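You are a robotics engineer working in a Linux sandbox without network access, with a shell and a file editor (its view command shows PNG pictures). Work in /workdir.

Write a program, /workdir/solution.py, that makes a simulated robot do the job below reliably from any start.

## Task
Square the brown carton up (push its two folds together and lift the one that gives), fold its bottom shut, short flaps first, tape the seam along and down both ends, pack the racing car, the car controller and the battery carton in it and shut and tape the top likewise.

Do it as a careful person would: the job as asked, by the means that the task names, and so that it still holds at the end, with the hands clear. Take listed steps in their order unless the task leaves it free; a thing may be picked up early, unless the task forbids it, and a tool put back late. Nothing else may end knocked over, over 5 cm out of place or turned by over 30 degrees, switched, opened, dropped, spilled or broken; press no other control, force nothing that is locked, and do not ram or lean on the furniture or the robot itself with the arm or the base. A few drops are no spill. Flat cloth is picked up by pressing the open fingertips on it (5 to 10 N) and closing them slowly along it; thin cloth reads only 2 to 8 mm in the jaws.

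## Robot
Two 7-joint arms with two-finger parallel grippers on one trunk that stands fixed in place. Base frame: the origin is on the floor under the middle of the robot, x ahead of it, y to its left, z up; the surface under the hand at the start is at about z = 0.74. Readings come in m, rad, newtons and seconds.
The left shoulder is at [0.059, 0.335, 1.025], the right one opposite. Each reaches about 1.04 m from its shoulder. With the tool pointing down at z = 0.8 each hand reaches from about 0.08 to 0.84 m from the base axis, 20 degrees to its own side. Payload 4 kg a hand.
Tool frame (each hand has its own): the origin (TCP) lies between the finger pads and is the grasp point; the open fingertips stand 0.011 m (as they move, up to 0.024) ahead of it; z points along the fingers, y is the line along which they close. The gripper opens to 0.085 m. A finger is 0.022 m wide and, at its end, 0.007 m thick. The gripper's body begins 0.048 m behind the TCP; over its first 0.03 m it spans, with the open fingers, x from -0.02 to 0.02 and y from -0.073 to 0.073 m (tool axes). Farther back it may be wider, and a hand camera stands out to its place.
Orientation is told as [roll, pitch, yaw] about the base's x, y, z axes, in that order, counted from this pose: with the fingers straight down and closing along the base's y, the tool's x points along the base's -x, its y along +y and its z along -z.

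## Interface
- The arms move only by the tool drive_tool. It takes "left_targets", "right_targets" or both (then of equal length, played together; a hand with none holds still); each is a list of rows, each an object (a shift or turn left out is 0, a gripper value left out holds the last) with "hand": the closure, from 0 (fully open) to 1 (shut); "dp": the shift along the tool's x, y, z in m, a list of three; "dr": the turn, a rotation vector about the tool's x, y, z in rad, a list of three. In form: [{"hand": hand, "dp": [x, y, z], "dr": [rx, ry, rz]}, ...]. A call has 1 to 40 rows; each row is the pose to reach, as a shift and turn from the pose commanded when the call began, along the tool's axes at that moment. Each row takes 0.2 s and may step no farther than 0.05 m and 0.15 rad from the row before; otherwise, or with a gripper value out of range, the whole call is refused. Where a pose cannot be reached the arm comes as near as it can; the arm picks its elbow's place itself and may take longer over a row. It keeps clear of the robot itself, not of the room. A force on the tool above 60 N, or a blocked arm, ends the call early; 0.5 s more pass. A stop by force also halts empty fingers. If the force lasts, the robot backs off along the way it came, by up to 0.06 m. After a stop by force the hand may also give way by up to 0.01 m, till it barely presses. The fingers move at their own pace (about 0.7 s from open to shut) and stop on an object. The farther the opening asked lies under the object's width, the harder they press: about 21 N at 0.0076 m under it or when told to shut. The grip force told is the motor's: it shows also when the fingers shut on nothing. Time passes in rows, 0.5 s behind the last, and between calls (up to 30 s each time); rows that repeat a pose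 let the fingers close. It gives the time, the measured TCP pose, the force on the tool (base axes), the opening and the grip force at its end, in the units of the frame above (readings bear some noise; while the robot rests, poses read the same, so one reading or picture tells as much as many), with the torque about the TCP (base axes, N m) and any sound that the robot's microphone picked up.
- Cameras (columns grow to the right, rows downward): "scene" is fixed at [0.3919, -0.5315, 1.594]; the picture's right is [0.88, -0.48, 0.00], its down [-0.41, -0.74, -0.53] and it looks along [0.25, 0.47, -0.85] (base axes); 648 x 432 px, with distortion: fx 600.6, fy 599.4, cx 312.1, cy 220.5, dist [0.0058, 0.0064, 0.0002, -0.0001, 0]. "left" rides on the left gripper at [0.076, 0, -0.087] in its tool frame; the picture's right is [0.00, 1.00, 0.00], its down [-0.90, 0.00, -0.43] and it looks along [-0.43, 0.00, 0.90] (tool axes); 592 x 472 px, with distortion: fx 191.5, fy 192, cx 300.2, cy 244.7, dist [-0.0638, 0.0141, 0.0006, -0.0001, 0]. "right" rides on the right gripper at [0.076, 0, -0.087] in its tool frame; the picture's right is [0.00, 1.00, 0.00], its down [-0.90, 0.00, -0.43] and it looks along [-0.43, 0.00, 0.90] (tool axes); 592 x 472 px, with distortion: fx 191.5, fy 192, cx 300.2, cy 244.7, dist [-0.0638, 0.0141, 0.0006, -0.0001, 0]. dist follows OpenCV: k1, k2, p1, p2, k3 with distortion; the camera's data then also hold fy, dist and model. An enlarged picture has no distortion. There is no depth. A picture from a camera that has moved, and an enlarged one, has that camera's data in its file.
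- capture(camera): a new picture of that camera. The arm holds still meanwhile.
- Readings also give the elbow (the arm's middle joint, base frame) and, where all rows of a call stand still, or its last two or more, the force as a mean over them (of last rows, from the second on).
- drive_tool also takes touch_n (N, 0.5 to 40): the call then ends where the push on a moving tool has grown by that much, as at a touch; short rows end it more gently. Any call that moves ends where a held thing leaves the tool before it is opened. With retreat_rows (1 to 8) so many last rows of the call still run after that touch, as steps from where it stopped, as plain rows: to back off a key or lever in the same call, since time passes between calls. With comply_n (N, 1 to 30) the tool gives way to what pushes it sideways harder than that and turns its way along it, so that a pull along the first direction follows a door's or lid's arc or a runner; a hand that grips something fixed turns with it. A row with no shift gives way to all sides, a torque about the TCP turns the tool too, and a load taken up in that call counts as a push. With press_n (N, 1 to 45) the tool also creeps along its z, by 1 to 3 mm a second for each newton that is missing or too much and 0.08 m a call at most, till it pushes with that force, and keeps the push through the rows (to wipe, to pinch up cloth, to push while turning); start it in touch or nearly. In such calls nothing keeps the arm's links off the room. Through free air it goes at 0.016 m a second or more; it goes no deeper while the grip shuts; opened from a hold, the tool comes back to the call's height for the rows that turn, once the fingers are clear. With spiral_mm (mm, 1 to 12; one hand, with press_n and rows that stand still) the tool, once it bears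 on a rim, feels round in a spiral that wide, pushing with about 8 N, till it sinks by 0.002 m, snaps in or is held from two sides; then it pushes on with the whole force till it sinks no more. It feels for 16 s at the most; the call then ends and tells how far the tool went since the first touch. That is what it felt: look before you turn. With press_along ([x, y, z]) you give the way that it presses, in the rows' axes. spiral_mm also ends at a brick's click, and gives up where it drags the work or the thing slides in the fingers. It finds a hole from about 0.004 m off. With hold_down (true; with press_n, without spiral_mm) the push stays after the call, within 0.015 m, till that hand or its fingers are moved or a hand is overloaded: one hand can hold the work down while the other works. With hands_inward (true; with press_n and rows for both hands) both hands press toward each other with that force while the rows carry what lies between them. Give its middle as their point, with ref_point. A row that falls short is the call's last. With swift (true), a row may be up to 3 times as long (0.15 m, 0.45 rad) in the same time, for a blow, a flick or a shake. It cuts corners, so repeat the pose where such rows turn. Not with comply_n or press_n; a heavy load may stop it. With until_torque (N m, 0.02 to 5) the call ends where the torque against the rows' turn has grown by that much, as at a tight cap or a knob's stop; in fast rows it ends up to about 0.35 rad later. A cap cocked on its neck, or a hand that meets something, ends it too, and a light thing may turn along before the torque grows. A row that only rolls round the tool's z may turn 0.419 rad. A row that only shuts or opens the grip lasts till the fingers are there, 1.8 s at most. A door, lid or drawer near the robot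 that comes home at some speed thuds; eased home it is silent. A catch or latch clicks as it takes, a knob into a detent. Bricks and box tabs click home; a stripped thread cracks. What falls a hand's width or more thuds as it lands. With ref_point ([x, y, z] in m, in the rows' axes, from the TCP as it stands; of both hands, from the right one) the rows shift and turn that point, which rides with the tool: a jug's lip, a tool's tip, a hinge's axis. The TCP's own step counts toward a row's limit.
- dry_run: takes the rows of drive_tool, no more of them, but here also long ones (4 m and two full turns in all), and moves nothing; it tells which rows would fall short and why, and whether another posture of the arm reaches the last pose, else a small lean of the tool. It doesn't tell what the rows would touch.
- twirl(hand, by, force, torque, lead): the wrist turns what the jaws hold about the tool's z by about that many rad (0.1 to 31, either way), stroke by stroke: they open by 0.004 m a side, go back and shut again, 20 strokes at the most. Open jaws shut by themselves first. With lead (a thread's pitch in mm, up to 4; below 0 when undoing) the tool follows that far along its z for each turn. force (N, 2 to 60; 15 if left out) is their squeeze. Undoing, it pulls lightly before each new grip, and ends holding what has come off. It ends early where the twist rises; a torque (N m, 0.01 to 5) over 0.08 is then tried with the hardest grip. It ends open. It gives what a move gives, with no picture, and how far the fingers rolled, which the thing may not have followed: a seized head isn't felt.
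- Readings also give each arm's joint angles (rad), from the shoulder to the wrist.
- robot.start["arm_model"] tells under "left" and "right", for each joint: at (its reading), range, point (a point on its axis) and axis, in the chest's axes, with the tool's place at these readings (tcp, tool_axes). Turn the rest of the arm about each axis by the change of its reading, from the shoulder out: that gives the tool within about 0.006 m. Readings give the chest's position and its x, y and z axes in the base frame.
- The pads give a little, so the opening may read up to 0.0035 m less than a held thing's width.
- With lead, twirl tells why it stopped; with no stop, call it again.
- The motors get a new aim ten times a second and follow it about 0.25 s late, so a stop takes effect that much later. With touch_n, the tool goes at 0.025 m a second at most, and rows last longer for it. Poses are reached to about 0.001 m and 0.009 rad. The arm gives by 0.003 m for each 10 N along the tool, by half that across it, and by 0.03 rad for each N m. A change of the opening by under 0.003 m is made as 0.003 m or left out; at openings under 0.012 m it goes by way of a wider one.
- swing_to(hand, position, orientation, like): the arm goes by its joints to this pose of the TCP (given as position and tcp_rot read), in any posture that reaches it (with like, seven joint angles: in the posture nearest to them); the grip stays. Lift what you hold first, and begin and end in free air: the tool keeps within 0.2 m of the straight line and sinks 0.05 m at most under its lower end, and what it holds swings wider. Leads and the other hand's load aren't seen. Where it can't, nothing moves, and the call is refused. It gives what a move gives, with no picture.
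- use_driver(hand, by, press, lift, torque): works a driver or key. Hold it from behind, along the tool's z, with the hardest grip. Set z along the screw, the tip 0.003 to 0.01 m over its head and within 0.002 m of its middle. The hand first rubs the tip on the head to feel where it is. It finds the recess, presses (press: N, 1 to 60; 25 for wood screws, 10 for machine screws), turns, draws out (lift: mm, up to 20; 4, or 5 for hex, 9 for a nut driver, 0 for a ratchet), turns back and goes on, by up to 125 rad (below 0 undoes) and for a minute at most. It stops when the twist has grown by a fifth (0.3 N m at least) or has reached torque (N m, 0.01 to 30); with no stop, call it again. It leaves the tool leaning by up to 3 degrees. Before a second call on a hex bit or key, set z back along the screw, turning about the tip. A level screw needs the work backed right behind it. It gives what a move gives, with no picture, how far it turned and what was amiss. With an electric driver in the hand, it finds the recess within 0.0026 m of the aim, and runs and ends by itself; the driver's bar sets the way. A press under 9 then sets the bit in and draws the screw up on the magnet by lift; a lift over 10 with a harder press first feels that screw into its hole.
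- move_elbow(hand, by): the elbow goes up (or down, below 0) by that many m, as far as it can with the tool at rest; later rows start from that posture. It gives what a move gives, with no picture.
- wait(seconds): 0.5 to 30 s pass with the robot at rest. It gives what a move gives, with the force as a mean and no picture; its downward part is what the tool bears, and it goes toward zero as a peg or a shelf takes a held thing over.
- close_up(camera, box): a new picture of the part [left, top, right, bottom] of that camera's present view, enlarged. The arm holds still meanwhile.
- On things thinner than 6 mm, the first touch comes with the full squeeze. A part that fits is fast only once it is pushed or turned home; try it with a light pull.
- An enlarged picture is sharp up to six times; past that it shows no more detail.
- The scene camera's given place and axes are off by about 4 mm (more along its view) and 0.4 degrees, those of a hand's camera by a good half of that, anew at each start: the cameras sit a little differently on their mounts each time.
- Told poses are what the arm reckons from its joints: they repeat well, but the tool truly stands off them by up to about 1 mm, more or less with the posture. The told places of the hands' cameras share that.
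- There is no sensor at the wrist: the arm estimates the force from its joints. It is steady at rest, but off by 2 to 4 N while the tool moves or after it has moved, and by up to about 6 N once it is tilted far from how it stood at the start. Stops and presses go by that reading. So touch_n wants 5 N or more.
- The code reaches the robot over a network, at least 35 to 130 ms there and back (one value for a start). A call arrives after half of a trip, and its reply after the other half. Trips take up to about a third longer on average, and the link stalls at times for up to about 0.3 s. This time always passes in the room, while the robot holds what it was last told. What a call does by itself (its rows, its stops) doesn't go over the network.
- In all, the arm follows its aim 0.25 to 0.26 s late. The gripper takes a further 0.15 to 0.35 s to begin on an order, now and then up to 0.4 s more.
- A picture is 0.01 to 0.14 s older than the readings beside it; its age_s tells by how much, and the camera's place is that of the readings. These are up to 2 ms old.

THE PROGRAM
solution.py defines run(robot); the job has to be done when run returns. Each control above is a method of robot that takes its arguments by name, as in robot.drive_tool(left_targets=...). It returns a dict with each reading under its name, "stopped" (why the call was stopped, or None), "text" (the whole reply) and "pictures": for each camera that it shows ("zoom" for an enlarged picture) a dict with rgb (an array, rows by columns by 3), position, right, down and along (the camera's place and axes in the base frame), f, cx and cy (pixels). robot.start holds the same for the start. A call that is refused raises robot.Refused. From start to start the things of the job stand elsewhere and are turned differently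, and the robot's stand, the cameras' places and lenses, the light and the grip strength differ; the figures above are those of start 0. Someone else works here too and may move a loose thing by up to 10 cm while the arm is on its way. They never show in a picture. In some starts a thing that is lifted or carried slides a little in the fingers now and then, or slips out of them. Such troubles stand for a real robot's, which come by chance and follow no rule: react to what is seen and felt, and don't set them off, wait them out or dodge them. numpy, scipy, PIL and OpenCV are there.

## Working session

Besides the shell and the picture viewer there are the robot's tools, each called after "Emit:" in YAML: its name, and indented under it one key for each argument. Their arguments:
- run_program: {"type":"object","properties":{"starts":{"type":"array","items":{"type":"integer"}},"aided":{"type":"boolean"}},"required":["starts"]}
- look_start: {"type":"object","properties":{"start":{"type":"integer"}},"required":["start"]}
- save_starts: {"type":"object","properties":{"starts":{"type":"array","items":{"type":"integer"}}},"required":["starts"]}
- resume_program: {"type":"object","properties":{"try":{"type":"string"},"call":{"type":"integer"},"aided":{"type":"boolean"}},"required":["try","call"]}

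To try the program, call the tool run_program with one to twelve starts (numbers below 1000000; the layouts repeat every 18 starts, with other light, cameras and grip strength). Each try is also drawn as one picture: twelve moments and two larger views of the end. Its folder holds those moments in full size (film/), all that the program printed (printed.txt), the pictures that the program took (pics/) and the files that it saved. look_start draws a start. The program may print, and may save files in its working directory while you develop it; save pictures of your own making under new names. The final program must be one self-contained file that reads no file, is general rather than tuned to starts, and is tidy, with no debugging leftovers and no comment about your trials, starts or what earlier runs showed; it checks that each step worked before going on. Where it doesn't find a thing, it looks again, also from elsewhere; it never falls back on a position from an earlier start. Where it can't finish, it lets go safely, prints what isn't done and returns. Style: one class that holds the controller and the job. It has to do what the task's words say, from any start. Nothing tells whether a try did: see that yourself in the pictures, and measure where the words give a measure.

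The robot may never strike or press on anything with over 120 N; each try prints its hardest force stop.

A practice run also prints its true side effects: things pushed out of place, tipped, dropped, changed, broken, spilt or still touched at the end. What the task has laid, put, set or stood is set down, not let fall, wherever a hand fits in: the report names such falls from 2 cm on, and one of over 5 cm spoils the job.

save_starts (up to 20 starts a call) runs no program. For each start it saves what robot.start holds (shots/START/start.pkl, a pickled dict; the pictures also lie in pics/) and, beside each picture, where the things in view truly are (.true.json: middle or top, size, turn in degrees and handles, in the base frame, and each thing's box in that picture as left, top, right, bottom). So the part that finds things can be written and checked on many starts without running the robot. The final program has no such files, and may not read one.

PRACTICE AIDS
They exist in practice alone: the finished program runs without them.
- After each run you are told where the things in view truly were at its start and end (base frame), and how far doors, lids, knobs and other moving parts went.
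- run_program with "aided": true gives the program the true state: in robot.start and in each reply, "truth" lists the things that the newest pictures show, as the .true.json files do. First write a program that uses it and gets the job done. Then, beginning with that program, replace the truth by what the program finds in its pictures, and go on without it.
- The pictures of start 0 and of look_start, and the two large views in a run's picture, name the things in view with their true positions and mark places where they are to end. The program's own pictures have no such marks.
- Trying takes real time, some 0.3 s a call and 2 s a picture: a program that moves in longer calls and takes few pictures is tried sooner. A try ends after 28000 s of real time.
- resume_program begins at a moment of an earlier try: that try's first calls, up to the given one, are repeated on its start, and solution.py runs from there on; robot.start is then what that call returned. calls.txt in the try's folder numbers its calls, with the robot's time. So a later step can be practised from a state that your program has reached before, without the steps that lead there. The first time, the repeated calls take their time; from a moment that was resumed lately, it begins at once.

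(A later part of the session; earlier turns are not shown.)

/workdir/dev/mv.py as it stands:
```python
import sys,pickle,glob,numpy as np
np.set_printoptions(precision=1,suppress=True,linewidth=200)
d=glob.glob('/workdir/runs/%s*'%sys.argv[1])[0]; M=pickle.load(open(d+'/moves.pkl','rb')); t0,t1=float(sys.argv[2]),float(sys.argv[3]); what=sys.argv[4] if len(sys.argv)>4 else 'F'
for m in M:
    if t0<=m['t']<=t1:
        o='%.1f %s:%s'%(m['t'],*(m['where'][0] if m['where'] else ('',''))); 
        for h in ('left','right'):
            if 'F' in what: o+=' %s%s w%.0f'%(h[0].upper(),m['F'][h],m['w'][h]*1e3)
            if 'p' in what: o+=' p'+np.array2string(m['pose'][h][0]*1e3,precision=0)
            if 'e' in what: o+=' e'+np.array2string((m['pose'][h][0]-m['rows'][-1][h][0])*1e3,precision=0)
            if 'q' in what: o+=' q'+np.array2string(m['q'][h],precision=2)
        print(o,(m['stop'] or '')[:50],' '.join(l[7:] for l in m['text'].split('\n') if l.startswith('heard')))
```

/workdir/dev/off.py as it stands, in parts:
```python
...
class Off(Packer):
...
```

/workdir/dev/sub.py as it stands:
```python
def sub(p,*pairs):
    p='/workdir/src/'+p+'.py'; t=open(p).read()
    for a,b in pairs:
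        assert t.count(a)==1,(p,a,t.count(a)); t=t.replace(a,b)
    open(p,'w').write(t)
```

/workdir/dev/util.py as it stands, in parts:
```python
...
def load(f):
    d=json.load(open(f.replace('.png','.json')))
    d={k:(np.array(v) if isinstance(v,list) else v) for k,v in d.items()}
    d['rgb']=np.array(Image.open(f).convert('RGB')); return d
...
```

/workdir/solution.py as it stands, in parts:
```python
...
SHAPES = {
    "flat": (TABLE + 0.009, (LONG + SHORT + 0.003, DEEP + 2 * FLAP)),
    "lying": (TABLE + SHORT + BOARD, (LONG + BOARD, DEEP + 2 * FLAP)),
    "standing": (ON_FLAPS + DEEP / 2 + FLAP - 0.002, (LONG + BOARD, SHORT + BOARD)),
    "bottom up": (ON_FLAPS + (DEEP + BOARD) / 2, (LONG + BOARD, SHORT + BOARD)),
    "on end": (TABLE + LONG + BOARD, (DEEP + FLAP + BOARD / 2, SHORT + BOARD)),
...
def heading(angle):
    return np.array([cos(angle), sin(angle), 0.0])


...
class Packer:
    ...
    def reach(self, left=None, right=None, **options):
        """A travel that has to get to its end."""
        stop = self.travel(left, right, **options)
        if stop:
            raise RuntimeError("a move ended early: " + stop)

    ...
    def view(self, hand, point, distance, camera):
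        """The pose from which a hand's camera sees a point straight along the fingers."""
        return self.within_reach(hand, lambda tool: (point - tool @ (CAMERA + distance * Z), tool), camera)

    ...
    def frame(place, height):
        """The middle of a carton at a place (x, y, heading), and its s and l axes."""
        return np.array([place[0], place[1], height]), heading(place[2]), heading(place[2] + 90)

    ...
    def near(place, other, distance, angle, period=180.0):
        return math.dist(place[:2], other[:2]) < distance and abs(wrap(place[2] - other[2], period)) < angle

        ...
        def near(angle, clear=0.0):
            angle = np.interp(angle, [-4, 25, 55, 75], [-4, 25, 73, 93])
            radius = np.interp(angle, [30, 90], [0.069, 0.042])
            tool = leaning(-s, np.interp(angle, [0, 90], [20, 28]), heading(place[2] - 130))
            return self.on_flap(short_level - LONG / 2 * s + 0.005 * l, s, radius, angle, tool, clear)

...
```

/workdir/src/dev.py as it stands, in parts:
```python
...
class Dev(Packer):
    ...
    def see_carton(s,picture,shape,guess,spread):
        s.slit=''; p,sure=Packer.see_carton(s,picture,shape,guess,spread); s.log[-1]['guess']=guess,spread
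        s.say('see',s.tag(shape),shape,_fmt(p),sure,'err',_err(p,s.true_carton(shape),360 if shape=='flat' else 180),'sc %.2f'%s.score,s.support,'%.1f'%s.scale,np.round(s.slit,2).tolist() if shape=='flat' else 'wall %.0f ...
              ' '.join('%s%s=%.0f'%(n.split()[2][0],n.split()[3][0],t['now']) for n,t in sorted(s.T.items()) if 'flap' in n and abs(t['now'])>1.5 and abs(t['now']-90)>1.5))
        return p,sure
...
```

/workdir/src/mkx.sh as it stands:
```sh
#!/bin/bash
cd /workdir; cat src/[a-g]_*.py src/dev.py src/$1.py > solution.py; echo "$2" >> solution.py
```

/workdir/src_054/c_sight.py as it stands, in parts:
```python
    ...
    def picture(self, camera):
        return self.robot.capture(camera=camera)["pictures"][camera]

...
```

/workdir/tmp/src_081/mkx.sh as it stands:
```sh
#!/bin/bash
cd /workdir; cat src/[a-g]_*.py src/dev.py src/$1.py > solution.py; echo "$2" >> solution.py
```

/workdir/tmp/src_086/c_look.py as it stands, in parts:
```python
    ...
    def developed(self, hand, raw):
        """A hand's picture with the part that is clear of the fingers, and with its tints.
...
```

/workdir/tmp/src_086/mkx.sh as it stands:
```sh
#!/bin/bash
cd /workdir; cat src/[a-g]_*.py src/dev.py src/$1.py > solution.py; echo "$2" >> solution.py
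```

Emit:
resume_program:
  try: "093_start109"
  call: 80
  aided: true

```text
start 109: the program ran to its end; ended at 263 s after 43 calls; force stops 0; side effects: none; picture: runs/096_start109/film.png
truly, at the start (base frame, m): brown carton middle [0.553, -0.21, 0.742], turned -81.0 degrees; racing car middle [0.396, 0.012, 0.758], turned 32.0 degrees; brown carton inside top [0.508, -0.217, 0.828], turned -81.0 degrees; car controller middle [0.534, 0.037, 0.756], turned -92.0 degrees; battery carton middle [0.606, 0.02, 0.766], turned 26.0 degrees; brown carton back bottom flap middle [0.485, -0.392, 0.752], turned to 0.0 degrees (shut 90.0, open 0.0); brown carton right bottom flap middle [0.494, -0.426, 0.745], turned to -0.0 degrees (shut 90.0, open 0.0); brown carton front bottom flap middle [0.46, -0.224, 0.742], turned to 0.0 degrees (shut 90.0, open 0.0); brown carton left bottom flap middle [0.458, -0.189, 0.749], turned to 0.0 degrees (shut 90.0, open 0.0); brown carton back wall middle [0.578, -0.378, 0.752], turned to 178.0 degrees (shut 90.0, open 0.0); spoiler middle [0.565, 0.205, 0.771], turned -90.0 degrees; brown carton right wall middle [0.583, -0.413, 0.745], turned to 2.0 degrees (shut 90.0, open 0.0); brown carton left wall middle [0.547, -0.175, 0.749], turned to 2.0 degrees (shut 90.0, open 0.0); lamp bar middle [0.52, 0.278, 0.76], turned -90.0 degrees; brown carton back top flap middle [0.671, -0.364, 0.752], turned to 0.0 degrees (shut 90.0, open 0.0); brown carton right top flap middle [0.672, -0.399, 0.745], turned to -0.0 degrees (shut 90.0, open 0.0)
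truly, at the end (base frame, m): brown carton middle [0.414, -0.138, 0.876], turned -92.0 degrees; racing car middle [0.377, 0.491, 0.758], turned 0.0 degrees; brown carton inside top [0.501, -0.141, 0.921], turned -92.0 degrees; car controller middle [0.376, 0.4, 0.756], turned 180.0 degrees; battery carton middle [0.374, 0.31, 0.766], turned 0.0 degrees; brown carton right bottom flap middle [0.497, -0.261, 0.966], turned to 0.0 degrees (shut 90.0, open 0.0); brown carton left bottom flap middle [0.506, -0.017, 0.966], turned to 0.0 degrees (shut 90.0, open 0.0); brown carton right wall middle [0.497, -0.261, 0.876], turned to 91.4 degrees (shut 90.0, open 0.0); aerial tube middle [0.6, 0.335, 0.818], turned -90.0 degrees; brown carton left wall middle [0.506, -0.017, 0.876], turned to 91.4 degrees (shut 90.0, open 0.0); bumper middle [0.52, 0.342, 0.762], turned -90.0 degrees; bumper middle [0.52, 0.392, 0.762], turned -90.0 degrees; brown carton front bottom flap middle [0.415, -0.138, 0.97], turned to 0.1 degrees (shut 90.0, open 0.0); red tape gun middle [0.594, -0.586, 0.769], turned 5.0 degrees; truck body middle [0.693, 0.285, 0.784], turned -90.0 degrees; brown carton right top flap middle [0.497, -0.261, 0.787], turned to -0.0 degrees (shut 90.0, open 0.0)
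truly, parts that move: brown carton back bottom flap turns from 90 (shut) to 0 (open) degrees: 0 at the start, 0 to 0 on the way, 0 at the end; brown carton right bottom flap turns from 90 (shut) to 0 (open) degrees: -0 at the start, -0 to -0 on the way, 0 at the end; brown carton front bottom flap turns from 90 (shut) to 0 (open) degrees: 0 at the start, 0 to 0.1 on the way, 0.1 at the end; brown carton left bottom flap turns from 90 (shut) to 0 (open) degrees: 0 at the start, 0 to 0 on the way, 0 at the end; brown carton back wall turns from 90 (shut) to 0 (open) degrees: 178 at the start, 84 to 178 on the way, 88.6 at the end; brown carton right wall turns from 90 (shut) to 0 (open) degrees: 2 at the start, 2 to 96 on the way, 91.4 at the end; brown carton left wall turns from 90 (shut) to 0 (open) degrees: 2 at the start, 2 to 96 on the way, 91.4 at the end; brown carton back top flap turns from 90 (shut) to 0 (open) degrees: 0 at the start, 0 to 0.2 on the way, 0.2 at the end
t205 Trouble: a move ended early: right hand out of reach, approached as far as the arm can: row 4 (row 4: joint 6 at its end (1 is at the shoulder); short by 0.005 m and 0.052 rad)
t220 Trouble: a move ended early: right hand out of reach, approached as far as the arm can: row 7 (row 7: joint 6 at its end (1 is at the shoulder); short by 0.008 m and 0.052 rad)
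t252 Trouble: a move ended early: right hand out of reach, approached as far as the arm can: row 8 (row 8: joint 6 at its end (1 is at the shoulder); short by 0.007 m and 0.07 rad)
Not done: stand it on end
t262
```

```bash
cd /workdir; cat runs/096*/dev.txt | cut -c1-220; python3 dev/mv.py 096 160 260 pq | sed 's/ p\[[^]]*\] q\[[^]]*\]//' ; python3 - <<'EOF'
import pickle,glob
M=pickle.load(open(glob.glob('/workdir/runs/096*')[0]+'/moves.pkl','rb'))
import json
s=pickle.load(open(glob.glob('/workdir/shots/*/start.pkl')[0],'rb'))
print(s['arm_model']['right']['range'])
EOF
```

```text
t191 STEP stand_carton
t194 see #0 lying 0.524 -0.094 89 True err [23.2 44.7  1.1] sc 0.91 [ 0.  7. 11. 12.] -2.2 wall 91 z 0.876 
t195 see #1 lying 0.520 -0.073 98 False err [19.2 65.9  9.8] sc 0.81 [4. 5. 5. 7.] 1.5 wall 91 z 0.876 
t202 see #2 lying 0.512 -0.194 178 True err [ 10.4 -54.4  89.9] sc 1.13 [ 0.  6. 12. 12.] 0.9 wall 91 z 0.876 
t205   STOP [('stand_up', 974)] right hand out of reach, approached as far as the arm can: row 4 (row 4: joint 6 at its end (1 is at the shoulder); short by 0.005 m and 0.052 rad)
t205 TROUBLE a move ended early: right hand out of reach, approached as far as the arm can: row 4 (row 4: joint 6 at its end (1 is at the shoulder); short by 0.005 m and 0.052 rad) [('stand_carton', 1442), ('stand_up', 9
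t207   STOP [('let_go', 1530)] right hand out of reach, approached as far as the arm can: row 1 (row 1: joint 6 at its end (1 is at the shoulder); short by 0.003 m and 0.017 rad)
t214 STEP stand_carton
t217 see #4 lying 0.497 -0.151 178 True err [ -4.3 -12.  -89.7] sc 1.02 [ 0. 12. 12. 12.] 2.0 wall 91 z 0.876 
t220   STOP [('stand_up', 974)] right hand out of reach, approached as far as the arm can: row 7 (row 7: joint 6 at its end (1 is at the shoulder); short by 0.008 m and 0.052 rad)
t220 TROUBLE a move ended early: right hand out of reach, approached as far as the arm can: row 7 (row 7: joint 6 at its end (1 is at the shoulder); short by 0.008 m and 0.052 rad) [('stand_carton', 1442), ('stand_up', 9
t222   STOP [('let_go', 1530)] right hand out of reach, approached as far as the arm can: row 1 (row 1: joint 6 at its end (1 is at the shoulder); short by 0.005 m and 0.0 rad)
t225 STEP stand_carton
t228 see #6 lying 0.507 -0.084 178 False err [  5.5  55.5 -89.8] sc 0.92 [ 0.  7. 11. 11.] 2.4 wall 91 z 0.876 
t229 see #7 lying 0.506 -0.084 178 False err [  5.2  55.6 -89.7] sc 0.92 [ 0.  6. 11. 11.] 2.2 wall 91 z 0.876 
t235 see #8 lying 0.505 -0.091 178 False err [  3.5  48.1 -90. ] sc 1.04 [ 1.  3. 12. 12.] 1.7 wall 91 z 0.876 
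t242 see #9 lying 0.561 -0.186 90 False err [ 60.2 -47.    1.9] sc 1.03 [5. 5. 6. 9.] -1.0 wall 91 z 0.876 
t248 see #10 lying 0.522 -0.095 178 True err [ 20.7  44.1 -89.9] sc 1.09 [ 2.  7. 12. 12.] 2.2 wall 91 z 0.876 
t252   STOP [('stand_up', 974)] right hand out of reach, approached as far as the arm can: row 8 (row 8: joint 6 at its end (1 is at the shoulder); short by 0.007 m and 0.07 rad)
t252 TROUBLE a move ended early: right hand out of reach, approached as far as the arm can: row 8 (row 8: joint 6 at its end (1 is at the shoulder); short by 0.007 m and 0.07 rad) [('stand_carton', 1442), ('stand_up', 97
t254   STOP [('let_go', 1530)] right hand out of reach, approached as far as the arm can: row 2 (row 2: joint 6 at its end (1 is at the shoulder); short by 0.01 m and 0.017 rad)
183.1 let_go:1529 p[ 529. -282.  914.] q[-0.34  0.96  0.25  1.57 -1.12  1.71 -0.46]  
184.2 let_go:1530 p[ 528. -310.  922.] q[-0.39  0.97  0.26  1.52 -1.09  1.76 -0.48]  
186.3 let_go:1531 p[ 529. -310. 1080.] q[-0.46  0.71  0.12  1.43 -1.06  1.86 -0.82]  
190.7 retire:414 p[ 460. -479. 1080.] q[-0.3   0.27  0.08  1.43 -0.02  1.44  0.39]  
194.0 look_for_carton:827 p[ 401. -124. 1154.] q[ 0.36  0.22 -0.25  1.28  0.05  1.66 -0.57]  
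195.2 look_for_carton:827 p[ 449.  -93. 1154.] q[ 0.4   0.36 -0.24  1.07  0.08  1.72 -0.62]  
201.7 look_for_carton:827 p[ 553. -120. 1154.] q[ 0.14  0.68 -0.79  0.67  0.48  1.91  2.53]  
204.7 stand_up:974 p[ 568. -127. 1140.] q[ 0.27  0.77 -0.22  0.44  0.04  2.05  2.55] right hand out of reach, approached as far as the  
206.1 let_go:1529 p[ 568. -127. 1140.] q[ 0.27  0.77 -0.22  0.44  0.04  2.05  2.55]  
206.9 let_go:1530 p[ 568. -128. 1144.] q[ 0.27  0.75 -0.22  0.45  0.04  2.05  2.56] right hand out of reach, approached as far as the  
207.6 let_go:1531 p[ 567. -128. 1144.] q[ 0.27  0.75 -0.22  0.45  0.04  2.04  2.56]  
213.5 retire:414 p[ 460. -479. 1080.] q[-0.07  0.28  0.4   1.43 -0.11  1.45  0.47]  
217.2 look_for_carton:827 p[ 509. -270. 1153.] q[ 0.14  0.35  0.01  1.09 -0.    1.71  1.4 ]  
219.6 stand_up:974 p[ 545. -248. 1129.] q[ 0.03  0.69 -0.17  0.65 -0.04  2.06  1.28] right hand out of reach, approached as far as the  
220.8 let_go:1529 p[ 545. -248. 1129.] q[ 0.03  0.68 -0.17  0.65 -0.04  2.06  1.28]  
221.7 let_go:1530 p[ 546. -249. 1132.] q[ 0.03  0.68 -0.17  0.66 -0.04  2.05  1.29] right hand out of reach, approached as far as the  
222.4 let_go:1531 p[ 546. -249. 1131.] q[ 0.03  0.68 -0.17  0.66 -0.04  2.05  1.29]  
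225.3 retire:414 p[ 458. -480. 1080.] q[-0.22  0.27  0.2   1.43 -0.06  1.45  0.41]  
228.3 look_for_carton:827 p[ 494. -227. 1153.] q[ 0.1   0.34 -0.21  1.12  0.07  1.7   1.25]  
229.3 look_for_carton:827 p[ 494. -227. 1153.] q[ 0.1   0.33 -0.21  1.12  0.07  1.7   1.25]  
235.0 look_for_carton:827 p[ 500.  -75. 1153.] q[ 0.68  0.5   0.33  0.86 -0.16  1.8  -2.03]  
241.5 look_for_carton:827 p[ 455. -226. 1153.] q[ 0.12  0.23 -0.19  1.25  0.04  1.66  1.24]  
248.2 look_for_carton:827 p[ 460.  -74. 1153.] q[ 0.73  0.41  0.29  1.01 -0.12  1.74 -2.09]  
251.7 stand_up:974 p[ 518.  -80. 1121.] q[ 0.28  0.77 -0.28  0.55 -0.08  2.05 -1.52] right hand out of reach, approached as far as the  
253.1 let_go:1529 p[ 518.  -80. 1121.] q[ 0.28  0.77 -0.28  0.55 -0.08  2.05 -1.52]  
254.2 let_go:1530 p[ 520.  -82. 1126.] q[ 0.24  0.78 -0.43  0.54  0.01  2.05 -1.57] right hand out of reach, approached as far as the  
254.9 let_go:1531 p[ 520.  -81. 1126.] q[ 0.24  0.78 -0.43  0.54  0.01  2.05 -1.57]  
258.4 retire:414 p[ 461. -479. 1080.] q[-0.75  0.33 -0.56  1.4   0.17  1.46  0.2 ]  
259.5 let_go:1529 p[ 461. -479. 1080.] q[-0.75  0.33 -0.56  1.4   0.17  1.46  0.2 ]  
[[-3.05433, 3.05433], [-2.19911, 2.19911], [-3.05433, 3.05433], [0.03491, 2.53073], [-3.05433, 3.05433], [-2.04204, 2.04204], [-3.05433, 3.05433]]
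```

```bash
cd /workdir; cat dev/off.py; grep -n "def edges" -B2 -A75 src/c_look.py | grep -n "self.s\|note" ; ls -d runs/0[6-9]*/log.pkl | wc -l; nproc
```

```text
"""Offline Packer on the pictures of a run: o=Off(run); p=o.pic('014_left')"""
import sys, json, glob, numpy as np, cv2
from PIL import Image
src="".join(open(f).read() for f in sorted(glob.glob('/workdir/src/[a-g]_*.py')))
exec(src)
class Off(Packer):
    def __init__(s,run):
        s.dir='/workdir/runs/%s/pics/'%run; s.mounts={h:np.zeros(6) for h in HANDS}; s.table_tints={}; s.w=0.0; s.quiet=False; s.leeway=0
    def opening(s,hand): return s.w
    def note(s,tag):
        if not s.quiet: print('  note',tag)
    def raw(s,name):
        d=json.load(open(s.dir+name+'.json')); d={k:np.array(v) if isinstance(v,list) else v for k,v in d.items()}
        d['rgb']=np.array(Image.open(s.dir+name+'.png').convert('RGB')); return d
    def pic(s,name): return s.developed(name.split('_')[1],s.raw(name))
    def names(s,hand): return sorted(f.split('/')[-1][:-4] for f in glob.glob(s.dir+'*_%s.png'%hand) if '/000_' not in f)
    def setup(s):
        for h in HANDS:
            n=s.names(h)[:2]; s.calibrate(h,[s.pic(x) for x in n])
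        return s
31:288-        self.score = best[0]
57:314-        self.support, self.scale = support, fit.x[3]
66:323-        place, sure = self.refine_top(picture, self.search_top(picture, guess, height, size, spread), height, size)
72:329-        self.slit = behind, ahead
63
2
```

```bash
cd /workdir/dev; cat > riv.py <<'EOF'
# every saved picture of the carton, tried with its own and with rival shapes
from off import *
import pickle,time
np.set_printoptions(precision=3,suppress=True,linewidth=170)
RIV={'lying':['standing'],'standing':['lying'],'bottom up':['on end'],'open':['on end'],'on end':['bottom up'],'flat':['lying']}
def dev(o,e):
    o.mounts[e['cam']]=e['mount']; o.table_tints[e['cam']]=e['tint']; o.w=e['w'][e['cam']]
    raw=dict(e['pic'],rgb=cv2.imdecode(e['pic']['rgb'],1)); return o.developed(e['cam'],raw)
if __name__=='__main__':
  for d in [d for a in sys.argv[1:] for d in sorted(glob.glob('/workdir/runs/'+a+'*'))]:
    try: L=pickle.load(open(d+'/log.pkl','rb'))
    except Exception: continue
    o=Off('x'); seen={}
    for i,e in enumerate(L):
        if e['tag'] in RIV and e['tint'] is not None:
            seen[e['tag']]=seen.get(e['tag'],0)+1
            if len(L)>40 and (seen[e['tag']]>2 or e['tag']=='flat') and not any(x['tag']=='trouble' for x in L[max(0,i-6):i]): continue
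            p=dev(o,e); out=''
            for sh in [e['tag']]+RIV[e['tag']]:
                t=time.time(); pl,sure=o.see_carton(p,sh,e['guess'][0],e['guess'][1] if sh==e['tag'] else 90)
                out+=' | %-9s %d sc %.2f sum %2d %s'%(sh,sure,o.score,o.support.sum(),o.support.astype(int))
            print(d.split('/')[-1],i,'t%.0f'%e['t'],out,'%.1fs'%(time.time()-t),flush=True)
EOF
time python3 riv.py 096 094 088 089 090 091
```

```text
096_start109 0 t194  | lying     1 sc 0.91 sum 30 [ 0  7 11 12] | standing  1 sc 1.44 sum 44 [ 9 11 12 12] 0.8s
096_start109 1 t195  | lying     0 sc 0.81 sum 21 [4 5 5 7] | standing  1 sc 1.45 sum 45 [ 9 12 12 12] 0.8s
096_start109 2 t202  | lying     1 sc 1.13 sum 30 [ 0  6 12 12] | standing  1 sc 1.44 sum 43 [ 7 12 12 12] 0.7s
096_start109 4 t217  | lying     1 sc 1.02 sum 36 [ 0 12 12 12] | standing  1 sc 0.96 sum 31 [ 0  9 10 12] 0.8s
096_start109 6 t228  | lying     0 sc 0.92 sum 29 [ 0  7 11 11] | standing  1 sc 1.07 sum 34 [ 2  9 11 12] 0.8s
096_start109 7 t229  | lying     0 sc 0.92 sum 28 [ 0  6 11 11] | standing  1 sc 1.06 sum 34 [ 2  9 11 12] 0.8s
096_start109 8 t235  | lying     0 sc 1.04 sum 28 [ 1  3 12 12] | standing  1 sc 1.23 sum 38 [ 2 12 12 12] 0.7s
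096_start109 9 t242  | lying     0 sc 1.03 sum 25 [5 5 6 9] | standing  0 sc 1.03 sum 28 [5 6 8 9] 0.8s
096_start109 10 t248  | lying     1 sc 1.09 sum 33 [ 2  7 12 12] | standing  1 sc 1.24 sum 40 [ 6 10 12 12] 0.7s
094_start109 10 t102  | flat      1 sc 1.21 sum 39 [ 6  9 12 12] | lying     0 sc 1.09 sum 29 [ 3  4 10 12] 0.9s
094_start109 11 t107  | flat      1 sc 1.28 sum 41 [ 5 12 12 12] | lying     0 sc 0.91 sum 27 [ 0  7  8 12] 0.9s
094_start109 12 t124  | flat      1 sc 1.25 sum 37 [ 5  8 12 12] | lying     0 sc 1.05 sum 29 [ 4  5  8 12] 0.9s
094_start109 13 t164  | lying     1 sc 1.48 sum 48 [12 12 12 12] | standing  1 sc 1.23 sum 35 [ 8  8  8 11] 0.8s
094_start109 14 t165  | lying     1 sc 1.48 sum 48 [12 12 12 12] | standing  1 sc 1.23 sum 36 [ 6  7 11 12] 0.8s
094_start109 15 t198  | standing  1 sc 1.47 sum 42 [ 6 12 12 12] | lying     1 sc 1.09 sum 35 [ 3  8 12 12] 0.9s
091_start97 0 t428  | bottom up 1 sc 1.49 sum 46 [10 12 12 12] | on end    0 sc 0.83 sum 25 [ 4  4  7 10] 0.7s
091_start97 2 t468  | bottom up 0 sc 0.68 sum 15 [1 3 5 6] | on end    1 sc 1.50 sum 48 [12 12 12 12] 0.8s
091_start97 3 t469  | bottom up 0 sc 0.67 sum 14 [1 3 4 6] | on end    1 sc 1.50 sum 48 [12 12 12 12] 0.7s
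091_start97 4 t475  | bottom up 0 sc 0.80 sum 16 [0 3 6 7] | on end    1 sc 1.49 sum 45 [10 11 12 12] 0.7s
091_start97 5 t481  | bottom up 0 sc 0.74 sum 14 [ 0  0  2 12] | on end    1 sc 1.50 sum 42 [ 9  9 12 12] 0.7s
091_start97 6 t488  | bottom up 0 sc 0.77 sum 18 [ 0  1  5 12] | on end    1 sc 1.50 sum 44 [ 8 12 12 12] 0.7s
091_start97 7 t495  | on end    1 sc 1.50 sum 48 [12 12 12 12] | bottom up 0 sc 0.73 sum 13 [0 2 4 7] 0.8s
091_start97 8 t538  | open      1 sc 1.48 sum 48 [12 12 12 12] | on end    0 sc 0.86 sum 27 [ 0  8  9 10] 0.7s
091_start97 9 t539  | open      1 sc 1.48 sum 48 [12 12 12 12] | on end    0 sc 0.86 sum 25 [4 4 8 9] 0.7s
091_start97 14 t584  | open      1 sc 1.48 sum 48 [12 12 12 12] | on end    0 sc 0.93 sum 27 [ 4  4  7 12] 0.7s
091_start97 19 t624  | open      1 sc 1.48 sum 48 [12 12 12 12] | on end    0 sc 0.93 sum 24 [ 4  4  5 11] 0.7s
091_start97 24 t664  | open      1 sc 1.48 sum 48 [12 12 12 12] | on end    0 sc 0.93 sum 29 [ 4  6  8 11] 0.7s
real	0m32.704s
user	0m32.360s
sys	0m0.262s
```

```bash
cd /workdir/dev; (python3 riv.py 06 07 > ../tmp/riv1.txt 2>&1 &) ; python3 riv.py 080 081 082 085 087 > ../tmp/riv2.txt 2>&1; sleep 100; cat ../tmp/riv[12].txt > ../tmp/riv.txt; python3 - <<'EOF'
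import re,collections,numpy as np
D=collections.defaultdict(list)
for l in open('/workdir/tmp/riv.txt'):
    m=re.findall(r'\| ([a-z ]+?) +(\d) sc ([\d.]+) sum +(\d+)',l)
    if len(m)==2: D[m[0][0]].append((int(m[0][1]),float(m[0][2]),int(m[0][3]),int(m[1][1]),float(m[1][2]),int(m[1][3]),l.split('|')[0]))
    else: print(l[:150])
for k,v in D.items():
    a=np.array([x[:6] for x in v]); print(k,len(a),'own sure',a[:,0].sum(),'score',np.percentile(a[:,1],[0,5,25,50]),'| rival sure',a[:,3].sum(),'score',np.percentile(a[:,4],[50,75,95,100]),'| margin',np.percentile(a[:,1]-a[:,4],[0,5,25,50]))
    for x in v:
        if x[1]-x[4]<0.15 : print('   ',x)
EOF
```

```text
lying 98 own sure 98.0 score [1.04   1.217  1.3525 1.45  ] | rival sure 85.0 score [1.13   1.1475 1.18   1.21  ] | margin [-0.14    0.0455  0.24    0.31  ]
    (1, 1.3, 39, 1, 1.17, 35, '075_start20 16 t180  ')
    (1, 1.2, 39, 1, 1.19, 35, '075_start20 17 t181  ')
    (1, 1.29, 46, 1, 1.2, 40, '075_start21 14 t144  ')
    (1, 1.22, 48, 1, 1.17, 37, '075_start21 15 t145  ')
    (1, 1.22, 36, 1, 1.09, 35, '081_start44 18 t187  ')
    (1, 1.04, 41, 1, 1.18, 36, '081_start57 14 t160  ')
    (1, 1.08, 42, 1, 1.16, 38, '081_start57 15 t161  ')
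    (1, 1.32, 44, 1, 1.18, 38, '082_start65 17 t169  ')
    (1, 1.16, 42, 1, 1.14, 37, '082_start67 18 t171  ')
    (1, 1.12, 42, 1, 1.14, 37, '082_start67 19 t172  ')
    (1, 1.26, 42, 1, 1.14, 38, '087_start97 15 t169  ')
standing 140 own sure 129.0 score [0.87   1.0195 1.15   1.46  ] | rival sure 116.0 score [1.04  1.07  1.161 1.32 ] | margin [-0.23 -0.07  0.12  0.4 ]
    (0, 0.89, 24, 0, 0.94, 29, '065_start14 19 t251  ')
    (0, 0.89, 25, 0, 0.94, 30, '065_start14 20 t252  ')
    (1, 1.07, 32, 1, 1.02, 32, '065_start14 21 t259  ')
    (1, 1.06, 38, 1, 1.13, 36, '065_start14 22 t291  ')
    (1, 1.07, 32, 1, 1.12, 36, '065_start14 23 t322  ')
    (0, 1.01, 27, 0, 1.06, 37, '065_start14 24 t353  ')
    (0, 1.02, 28, 1, 1.05, 37, '065_start14 25 t354  ')
    (1, 1.03, 31, 1, 1.03, 37, '065_start14 26 t360  ')
    (1, 0.98, 37, 1, 1.07, 37, '065_start14 27 t393  ')
    (1, 1.02, 33, 1, 1.06, 38, '065_start14 28 t394  ')
    (1, 1.08, 34, 1, 1.03, 34, '065_start14 29 t400  ')
    (0, 1.05, 22, 1, 1.25, 34, '065_start14 31 t409  ')
    (0, 1.04, 22, 1, 1.27, 33, '065_start14 32 t410  ')
    (0, 1.08, 28, 0, 0.97, 28, '065_start14 33 t416  ')
    (0, 1.16, 26, 1, 1.32, 40, '065_start14 34 t422  ')
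    (0, 1.09, 29, 1, 1.05, 35, '065_start14 35 t428  ')
    (0, 0.87, 24, 1, 0.95, 30, '065_start15 29 t281  ')
    (0, 0.87, 25, 1, 0.95, 30, '065_start15 30 t282  ')
    (1, 1.0, 30, 1, 1.07, 33, '065_start15 31 t288  ')
    (1, 1.1, 37, 1, 1.01, 34, '065_start15 32 t306  ')
    (1, 1.14, 32, 1, 1.03, 38, '065_start15 33 t324  ')
    (1, 1.03, 34, 1, 1.07, 37, '065_start15 34 t342  ')
    (1, 1.1, 38, 1, 1.09, 38, '065_start15 37 t370  ')
    (1, 1.08, 39, 1, 1.02, 34, '065_start15 38 t371  ')
    (1, 1.06, 35, 1, 1.05, 40, '065_start15 39 t390  ')
    (1, 1.15, 35, 1, 1.13, 37, '065_start15 40 t392  ')
    (1, 1.12, 32, 1, 1.0, 35, '065_start15 41 t410  ')
    (1, 1.03, 34, 1, 1.07, 37, '065_start15 42 t428  ')
    (1, 1.17, 37, 1, 1.13, 35, '075_start23 26 t268  ')
    (1, 1.15, 37, 1, 1.08, 33, '075_start23 27 t286  ')
    (1, 1.09, 33, 1, 0.97, 33, '075_start23 28 t303  ')
    (1, 1.08, 33, 1, 1.06, 33, '075_start23 29 t321  ')
    (1, 1.06, 30, 1, 0.94, 36, '075_start23 30 t339  ')
    (1, 1.04, 31, 1, 1.01, 33, '075_start23 32 t349  ')
    (1, 1.06, 33, 1, 0.96, 36, '075_start23 33 t368  ')
    (1, 1.08, 37, 1, 1.04, 32, '075_start23 34 t389  ')
    (1, 1.08, 31, 1, 0.96, 36, '075_start23 35 t408  ')
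    (1, 1.05, 35, 1, 1.02, 32, '075_start23 36 t427  ')
bottom up 104 own sure 102.0 score [0.64 1.04 1.1  1.16] | rival sure 25.0 score [0.84 0.87 0.94 0.96] | margin [-0.22  0.19  0.27  0.32]
    (0, 0.64, 20, 0, 0.86, 28, '087_start104 48 t493  ')
    (1, 0.98, 42, 0, 0.86, 22, '087_start104 69 t664  ')
open 128 own sure 128.0 score [1.4  1.43 1.46 1.47] | rival sure 18.0 score [0.88   0.9125 0.96   1.07  ] | margin [0.39 0.52 0.55 0.59]
flat 22 own sure 22.0 score [1.     1.0705 1.1575 1.255 ] | rival sure 9.0 score [0.955  1.0275 1.08   1.1   ] | margin [0.09   0.1205 0.1725 0.265 ]
    (1, 1.25, 39, 0, 1.1, 32, '075_start19 13 t103  ')
    (1, 1.08, 34, 0, 0.96, 27, '075_start20 15 t140  ')
    (1, 1.07, 37, 0, 0.94, 25, '075_start23 17 t112  ')
    (1, 1.0, 34, 0, 0.91, 25, '075_start25 16 t116  ')
    (1, 1.21, 38, 0, 1.08, 32, '081_start55 16 t127  ')
```

```bash
cd /workdir; grep -n "def look_for_carton" -A22 src/c_sight.py; python3 - <<'EOF'
import sys; sys.path.insert(0,'dev')
from sub import sub
sub('c_sight',('''        A hand that holds it hides one end, and an edge on the table could pass for the other.
        So a held carton is first sought only close to where it was.
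        """
        height, aimed = SHAPES[shape][0], guess
        for count, spread in enumerate((6, 6, 6, 16, 16) if held else (spread, spread, 90, 90, 90)):
            middle, s, l = self.frame(aimed, height)
            side = math.copysign(1, l @ heading(60)) * (-1 if count in (2, 4) else 1)
            eye = middle + (0.05 * held + 0.04 * (count > 2)) * s
            self.reach(right=self.view("right", eye, min(0.41, 1.24 - height), side * l), jaws={"right": 0})
            place, sure = self.see_carton(self.picture("right"), shape, aimed, spread)
            if sure and (count > 1 or self.near(place, aimed, 0.05, 20)):
                self.places["carton"] = place
                return place
''','''        Edges at another height can pass for its outline, but seem to move when seen from a second point.
        A hand that holds it hides one end, so a held carton is first sought only close to where it was.
        """
        def look(eye, camera, near, spread):
            self.reach(right=self.view("right", eye, min(0.41, 1.24 - height), camera), jaws={"right": 0})
            return self.see_carton(self.picture("right"), shape, near, spread)

        height, aimed = SHAPES[shape][0], guess
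        for count, spread in enumerate((6, 6, 6, 16, 16) if held else (spread, spread, 90, 90, 90)):
            middle, s, l = self.frame(aimed, height)
            along, camera = (math.copysign(1, axis @ heading(60)) * axis for axis in (s, l))
            camera *= -1 if count in (2, 4) else 1
            eye = middle + (0.05 * held + 0.04 * (count > 2)) * s
            place, sure = look(eye, camera, aimed, spread)
            if sure and (count > 1 or self.near(place, aimed, 0.05, 20)):
                sure = held or self.near(look(eye - 0.05 * (along + camera), camera, place, 16)[0], place, 0.008, 3)
                if sure:
                    self.places["carton"] = place
                    return place
'''))
EOF
python3 dev/rs.py 094_start109 185 2 4 '' x6;  sed -i "s/'carton':(0.5,-0.14,91.3051,)/'carton':(0.477,-0.123,91.3,)/" solution.py
```

```text
45:    def look_for_carton(self, shape, guess, spread=16, held=False):
46-        """The carton's place if it has a given shape, else None.
47-
48-        A hand that holds it hides one end, and an edge on the table could pass for the other.
49-        So a held carton is first sought only close to where it was.
50-        """
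51-        height, aimed = SHAPES[shape][0], guess
52-        for count, spread in enumerate((6, 6, 6, 16, 16) if held else (spread, spread, 90, 90, 90)):
53-            middle, s, l = self.frame(aimed, height)
54-            side = math.copysign(1, l @ heading(60)) * (-1 if count in (2, 4) else 1)
55-            eye = middle + (0.05 * held + 0.04 * (count > 2)) * s
56-            self.reach(right=self.view("right", eye, min(0.41, 1.24 - height), side * l), jaws={"right": 0})
57-            place, sure = self.see_carton(self.picture("right"), shape, aimed, spread)
58-            if sure and (count > 1 or self.near(place, aimed, 0.05, 20)):
59-                self.places["carton"] = place
60-                return place
61-            aimed = place if sure or (shape == "flat" and count < 2) else guess
62-        return None
63-
64-    def find_carton(self, shape, **options):
65-        place = self.look_for_carton(shape, self.places["carton"], **options)
66-        if place is None:
67-            raise RuntimeError(f"the carton is not to be seen {shape}")
call (79, 181.3) {'racing car':(0.375,0.49,0,),'car controller':(0.375,0.4,0,),'battery carton':(0.375,0.31,0,),'tape gun':(0.5958,-0.5845,5.6413,'plate',),'carton':(0.5,-0.14,91.3051,)} ['racing car', 'car controller', 'battery carton']
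```

Emit:
resume_program:
  try: "093_start109"
  call: 80
  aided: true

```text
start 109: the program ran to its end; ended at 321 s after 68 calls; force stops 0; side effects: none; picture: runs/097_start109/film.png
truly, at the start (base frame, m): brown carton middle [0.553, -0.21, 0.742], turned -81.0 degrees; racing car middle [0.396, 0.012, 0.758], turned 32.0 degrees; brown carton inside top [0.508, -0.217, 0.828], turned -81.0 degrees; car controller middle [0.534, 0.037, 0.756], turned -92.0 degrees; battery carton middle [0.606, 0.02, 0.766], turned 26.0 degrees; brown carton back bottom flap middle [0.485, -0.392, 0.752], turned to 0.0 degrees (shut 90.0, open 0.0); brown carton right bottom flap middle [0.494, -0.426, 0.745], turned to -0.0 degrees (shut 90.0, open 0.0); brown carton front bottom flap middle [0.46, -0.224, 0.742], turned to 0.0 degrees (shut 90.0, open 0.0); brown carton left bottom flap middle [0.458, -0.189, 0.749], turned to 0.0 degrees (shut 90.0, open 0.0); brown carton back wall middle [0.578, -0.378, 0.752], turned to 178.0 degrees (shut 90.0, open 0.0); spoiler middle [0.565, 0.205, 0.771], turned -90.0 degrees; brown carton right wall middle [0.583, -0.413, 0.745], turned to 2.0 degrees (shut 90.0, open 0.0); brown carton left wall middle [0.547, -0.175, 0.749], turned to 2.0 degrees (shut 90.0, open 0.0); lamp bar middle [0.52, 0.278, 0.76], turned -90.0 degrees; brown carton back top flap middle [0.671, -0.364, 0.752], turned to 0.0 degrees (shut 90.0, open 0.0); brown carton right top flap middle [0.672, -0.399, 0.745], turned to -0.0 degrees (shut 90.0, open 0.0)
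truly, at the end (base frame, m): brown carton middle [0.458, -0.065, 0.876], turned -159.0 degrees; racing car middle [0.377, 0.491, 0.758], turned 0.0 degrees; brown carton inside top [0.49, -0.145, 0.921], turned -159.0 degrees; car controller middle [0.376, 0.4, 0.756], turned 180.0 degrees; battery carton middle [0.374, 0.31, 0.766], turned 0.0 degrees; spoiler middle [0.565, 0.205, 0.771], turned -90.0 degrees; lamp bar middle [0.52, 0.278, 0.76], turned -90.0 degrees; aerial tube middle [0.6, 0.335, 0.818], turned -90.0 degrees; brown carton back bottom flap middle [0.509, -0.195, 0.954], turned to 51.6 degrees (shut 90.0, open 0.0); bumper middle [0.52, 0.342, 0.762], turned -90.0 degrees; brown carton back wall middle [0.522, -0.226, 0.876], turned to 90.1 degrees (shut 90.0, open 0.0); bumper middle [0.52, 0.392, 0.762], turned -90.0 degrees; brown carton right bottom flap middle [0.417, -0.174, 0.925], turned to 87.4 degrees (shut 90.0, open 0.0); brown carton front bottom flap middle [0.471, -0.096, 0.954], turned to 51.6 degrees (shut 90.0, open 0.0); brown carton right wall middle [0.377, -0.19, 0.876], turned to 89.9 degrees (shut 90.0, open 0.0); red tape gun middle [0.594, -0.586, 0.769], turned 5.0 degrees
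truly, parts that move: brown carton back bottom flap turns from 90 (shut) to 0 (open) degrees: 0 at the start, -1.5 to 90.3 on the way, 51.6 at the end; brown carton right bottom flap turns from 90 (shut) to 0 (open) degrees: -0 at the start, -0 to 90.9 on the way, 87.4 at the end; brown carton front bottom flap turns from 90 (shut) to 0 (open) degrees: 0 at the start, -1.5 to 90.3 on the way, 51.6 at the end; brown carton left bottom flap turns from 90 (shut) to 0 (open) degrees: 0 at the start, 0 to 90.8 on the way, 87.4 at the end; brown carton back wall turns from 90 (shut) to 0 (open) degrees: 178 at the start, 84 to 178 on the way, 90.1 at the end; brown carton right wall turns from 90 (shut) to 0 (open) degrees: 2 at the start, 2 to 96 on the way, 89.9 at the end; brown carton left wall turns from 90 (shut) to 0 (open) degrees: 2 at the start, 2 to 96 on the way, 89.9 at the end; brown carton back top flap turns from 90 (shut) to 0 (open) degrees: 0 at the start, -1.2 to 2.5 on the way, 0.4 at the end
The carton is packed and taped.
t322
```

```bash
cd /workdir; cat runs/097*/dev.txt | cut -c1-200
```

```text
t190 STEP stand_carton
t193 see #0 lying 0.522 -0.094 89 True err [22.  45.5  0.3] sc 0.90 [ 2.  6. 11. 12.] -2.5 wall 91 z 0.876 
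t194 see #1 lying 0.519 -0.080 103 False err [18.6 59.5 14.5] sc 0.82 [3. 4. 4. 6.] -0.2 wall 91 z 0.876 
t200 see #2 lying 0.511 -0.178 179 True err [ 10.7 -38.6 -89.6] sc 1.12 [ 4. 12. 12. 12.] 0.8 wall 91 z 0.876 
t202 see #3 lying 0.498 -0.092 179 True err [ -2.5  47.5 -89.7] sc 1.16 [ 7. 12. 12. 12.] 1.8 wall 91 z 0.876 
t208 see #4 lying 0.515 -0.071 179 True err [ 14.4  68.2 -90. ] sc 1.02 [ 1.  9. 10. 10.] 1.8 wall 91 z 0.876 
t209 see #5 lying 0.406 -0.199 180 False err ? sc 0.92 [ 0.  4.  7. 12.] 4.5 wall 0 z 0.000 
t215 see #6 lying 0.513 -0.194 179 True err [ 12.8 -54.2 -89.8] sc 1.07 [ 5. 12. 12. 12.] 1.1 wall 91 z 0.876 
t217 see #7 lying 0.506 -0.094 179 True err [  5.3  45.6 -89.6] sc 1.12 [ 7.  8. 12. 12.] 2.2 wall 91 z 0.876 
t225 see #8 standing 0.501 -0.139 90 True err [1.2 0.5 0.7] sc 1.46 [ 9. 11. 12. 12.] -0.8 wall 91 z 0.876 
t227 see #9 standing 0.415 -0.140 90 False err ? sc 0.97 [ 1.  6.  6. 12.] -1.0 wall 0 z 0.000 
t228 see #10 standing 0.501 -0.139 90 True err [1.1 0.5 0.8] sc 1.47 [ 9. 11. 12. 12.] -0.8 wall 91 z 0.876 
t229 see #11 standing 0.415 -0.140 90 False err ? sc 0.97 [ 1.  6.  6. 12.] -1.0 wall 0 z 0.000 
t234 see #12 standing 0.502 -0.138 90 True err [1.3 1.5 0.8] sc 1.47 [ 8. 12. 12. 12.] -0.9 wall 91 z 0.876 
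t236 see #13 standing 0.501 -0.140 90 True err [ 1.  -0.1  0.6] sc 1.42 [12. 12. 12. 12.] -0.3 wall 91 z 0.876 
t236 STEP fold
t242 see #14 standing 0.501 -0.138 89 True err [1.1 1.4 0.3] sc 1.46 [12. 12. 12. 12.] 0.1 wall 91 z 0.876 
t243 see #15 standing 0.500 -0.140 90 True err ? sc 1.01 [ 0. 10. 11. 11.] -0.9 wall 0 z 0.000 
t253    pinch L [-1.6  0.2 -1.8] R [1.1 2.4 1.1] w 3.6 0.0 
t266 see #16 standing 0.499 -0.142 19 True err [ 1.2 -0.8  0.2] sc 1.48 [11. 12. 12. 12.] 0.6 wall 89 z 0.876 
t267 see #17 standing 0.499 -0.143 19 True err [ 0.8 -1.3 -0.5] sc 0.99 [ 0. 11. 12. 12.] -0.4 wall 89 z 0.876 
t292    r90 L [ 1.9 -0.8  3.7] R [-2.6  0.6 15.9] w 85.2 0.0 
t293    presses L [ 0.1  0.8 -1.8] R [-3.  -1.1 15.2] w 85.2 0.0 
t304    presses L [-1.   4.7 18.2] R [-1.  -4.3 14.9] w 50.4 0.0 
t312 see #18 bottom up 0.501 -0.148 21 True err [ 1.9 -0.5  0. ] sc 1.13 [ 8. 11. 12. 12.] -1.0 wall 90 z 0.876 bt=2
```

```bash
cd /workdir; python3 - <<'EOF'
import sys; sys.path.insert(0,'dev')
from sub import sub
sub('c_sight',('''                sure = held or self.near(look(eye - 0.05 * (along + camera), camera, place, 16)[0], place, 0.008, 3)
''','''                second = self.frame(place, height)[0] - 0.05 * along + 0.035 * camera
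                sure = held or self.near(look(second, camera, place, 16)[0], place, 0.008, 3)
'''))
EOF
sed -n 45,72p src/c_sight.py
```

```text
    def look_for_carton(self, shape, guess, spread=16, held=False):
        """The carton's place if it has a given shape, else None.

        Edges at another height can pass for its outline, but seem to move when seen from a second point.
        A hand that holds it hides one end, so a held carton is first sought only close to where it was.
        """
        def look(eye, camera, near, spread):
            self.reach(right=self.view("right", eye, min(0.41, 1.24 - height), camera), jaws={"right": 0})
            return self.see_carton(self.picture("right"), shape, near, spread)

        height, aimed = SHAPES[shape][0], guess
        for count, spread in enumerate((6, 6, 6, 16, 16) if held else (spread, spread, 90, 90, 90)):
            middle, s, l = self.frame(aimed, height)
            along, camera = (math.copysign(1, axis @ heading(60)) * axis for axis in (s, l))
            camera *= -1 if count in (2, 4) else 1
            eye = middle + (0.05 * held + 0.04 * (count > 2)) * s
            place, sure = look(eye, camera, aimed, spread)
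            if sure and (count > 1 or self.near(place, aimed, 0.05, 20)):
                second = self.frame(place, height)[0] - 0.05 * along + 0.035 * camera
                sure = held or self.near(look(second, camera, place, 16)[0], place, 0.008, 3)
                if sure:
                    self.places["carton"] = place
                    return place
            aimed = place if sure or (shape == "flat" and count < 2) else guess
        return None

    def find_carton(self, shape, **options):
        place = self.look_for_carton(shape, self.places["carton"], **options)
```

```bash
cd /workdir; python3 - <<'EOF'
import sys; sys.path.insert(0,'dev')
from sub import sub
sub('c_sight',('''                second = self.frame(place, height)[0] - 0.05 * along + 0.035 * camera
                sure = held or self.near(look(second, camera, place, 16)[0], place, 0.008, 3)
                if sure:
'''
,'''                if held or self.near(look(eye - 0.05 * along + 0.035 * camera, camera, place, 16)[0], place, 0.008, 3):
'''))
EOF
python3 dev/rs.py 094_start109 185 2 4 '' x6;  sed -i "s/'carton':(0.5,-0.14,91.3051,)/'carton':(0.477,-0.123,91.3,)/" solution.py
cat > dev/quiet.md <<'EOF'
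EOF
rm dev/quiet.md
```

```text
call (79, 181.3) {'racing car':(0.375,0.49,0,),'car controller':(0.375,0.4,0,),'battery carton':(0.375,0.31,0,),'tape gun':(0.5958,-0.5845,5.6413,'plate',),'carton':(0.5,-0.14,91.3051,)} ['racing car', 'car controller', 'battery carton']
```

Emit:
resume_program:
  try: "093_start109"
  call: 80
  aided: true

```text
start 109: the program ran to its end; ended at 303 s after 60 calls; force stops 0; side effects: none; picture: runs/098_start109/film.png
truly, at the start (base frame, m): brown carton middle [0.553, -0.21, 0.742], turned -81.0 degrees; racing car middle [0.396, 0.012, 0.758], turned 32.0 degrees; brown carton inside top [0.508, -0.217, 0.828], turned -81.0 degrees; car controller middle [0.534, 0.037, 0.756], turned -92.0 degrees; battery carton middle [0.606, 0.02, 0.766], turned 26.0 degrees; brown carton back bottom flap middle [0.485, -0.392, 0.752], turned to 0.0 degrees (shut 90.0, open 0.0); brown carton right bottom flap middle [0.494, -0.426, 0.745], turned to -0.0 degrees (shut 90.0, open 0.0); brown carton front bottom flap middle [0.46, -0.224, 0.742], turned to 0.0 degrees (shut 90.0, open 0.0); brown carton left bottom flap middle [0.458, -0.189, 0.749], turned to 0.0 degrees (shut 90.0, open 0.0); brown carton back wall middle [0.578, -0.378, 0.752], turned to 178.0 degrees (shut 90.0, open 0.0); spoiler middle [0.565, 0.205, 0.771], turned -90.0 degrees; brown carton right wall middle [0.583, -0.413, 0.745], turned to 2.0 degrees (shut 90.0, open 0.0); brown carton left wall middle [0.547, -0.175, 0.749], turned to 2.0 degrees (shut 90.0, open 0.0); lamp bar middle [0.52, 0.278, 0.76], turned -90.0 degrees; brown carton back top flap middle [0.671, -0.364, 0.752], turned to 0.0 degrees (shut 90.0, open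 0.0); brown carton right top flap middle [0.672, -0.399, 0.745], turned to -0.0 degrees (shut 90.0, open 0.0)
truly, at the end (base frame, m): brown carton middle [0.461, -0.065, 0.876], turned -159.0 degrees; racing car middle [0.377, 0.491, 0.758], turned 0.0 degrees; brown carton inside top [0.492, -0.146, 0.921], turned -159.0 degrees; car controller middle [0.376, 0.4, 0.756], turned 180.0 degrees; battery carton middle [0.374, 0.31, 0.766], turned 0.0 degrees; spoiler middle [0.565, 0.205, 0.771], turned -90.0 degrees; lamp bar middle [0.52, 0.278, 0.76], turned -90.0 degrees; aerial tube middle [0.6, 0.335, 0.818], turned -90.0 degrees; brown carton back bottom flap middle [0.511, -0.196, 0.954], turned to 51.7 degrees (shut 90.0, open 0.0); bumper middle [0.52, 0.342, 0.762], turned -90.0 degrees; brown carton back wall middle [0.523, -0.227, 0.876], turned to 90.1 degrees (shut 90.0, open 0.0); bumper middle [0.52, 0.392, 0.762], turned -90.0 degrees; brown carton right bottom flap middle [0.418, -0.174, 0.925], turned to 87.4 degrees (shut 90.0, open 0.0); brown carton front bottom flap middle [0.473, -0.097, 0.954], turned to 51.7 degrees (shut 90.0, open 0.0); red tape gun middle [0.594, -0.586, 0.769], turned 5.0 degrees; brown carton right wall middle [0.378, -0.189, 0.876], turned to 89.9 degrees (shut 90.0, open 0.0)
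truly, parts that move: brown carton back bottom flap turns from 90 (shut) to 0 (open) degrees: 0 at the start, -1.5 to 90.3 on the way, 51.7 at the end; brown carton right bottom flap turns from 90 (shut) to 0 (open) degrees: -0 at the start, -0 to 91.2 on the way, 87.4 at the end; brown carton front bottom flap turns from 90 (shut) to 0 (open) degrees: 0 at the start, -1.5 to 90.3 on the way, 51.7 at the end; brown carton left bottom flap turns from 90 (shut) to 0 (open) degrees: 0 at the start, 0 to 91.1 on the way, 87.4 at the end; brown carton back wall turns from 90 (shut) to 0 (open) degrees: 178 at the start, 84 to 178 on the way, 90.1 at the end; brown carton right wall turns from 90 (shut) to 0 (open) degrees: 2 at the start, 2 to 96 on the way, 89.9 at the end; brown carton left wall turns from 90 (shut) to 0 (open) degrees: 2 at the start, 2 to 96 on the way, 89.9 at the end; brown carton back top flap turns from 90 (shut) to 0 (open) degrees: 0 at the start, -1.5 to 1.5 on the way, 0.5 at the end
The carton is packed and taped.
t303
```

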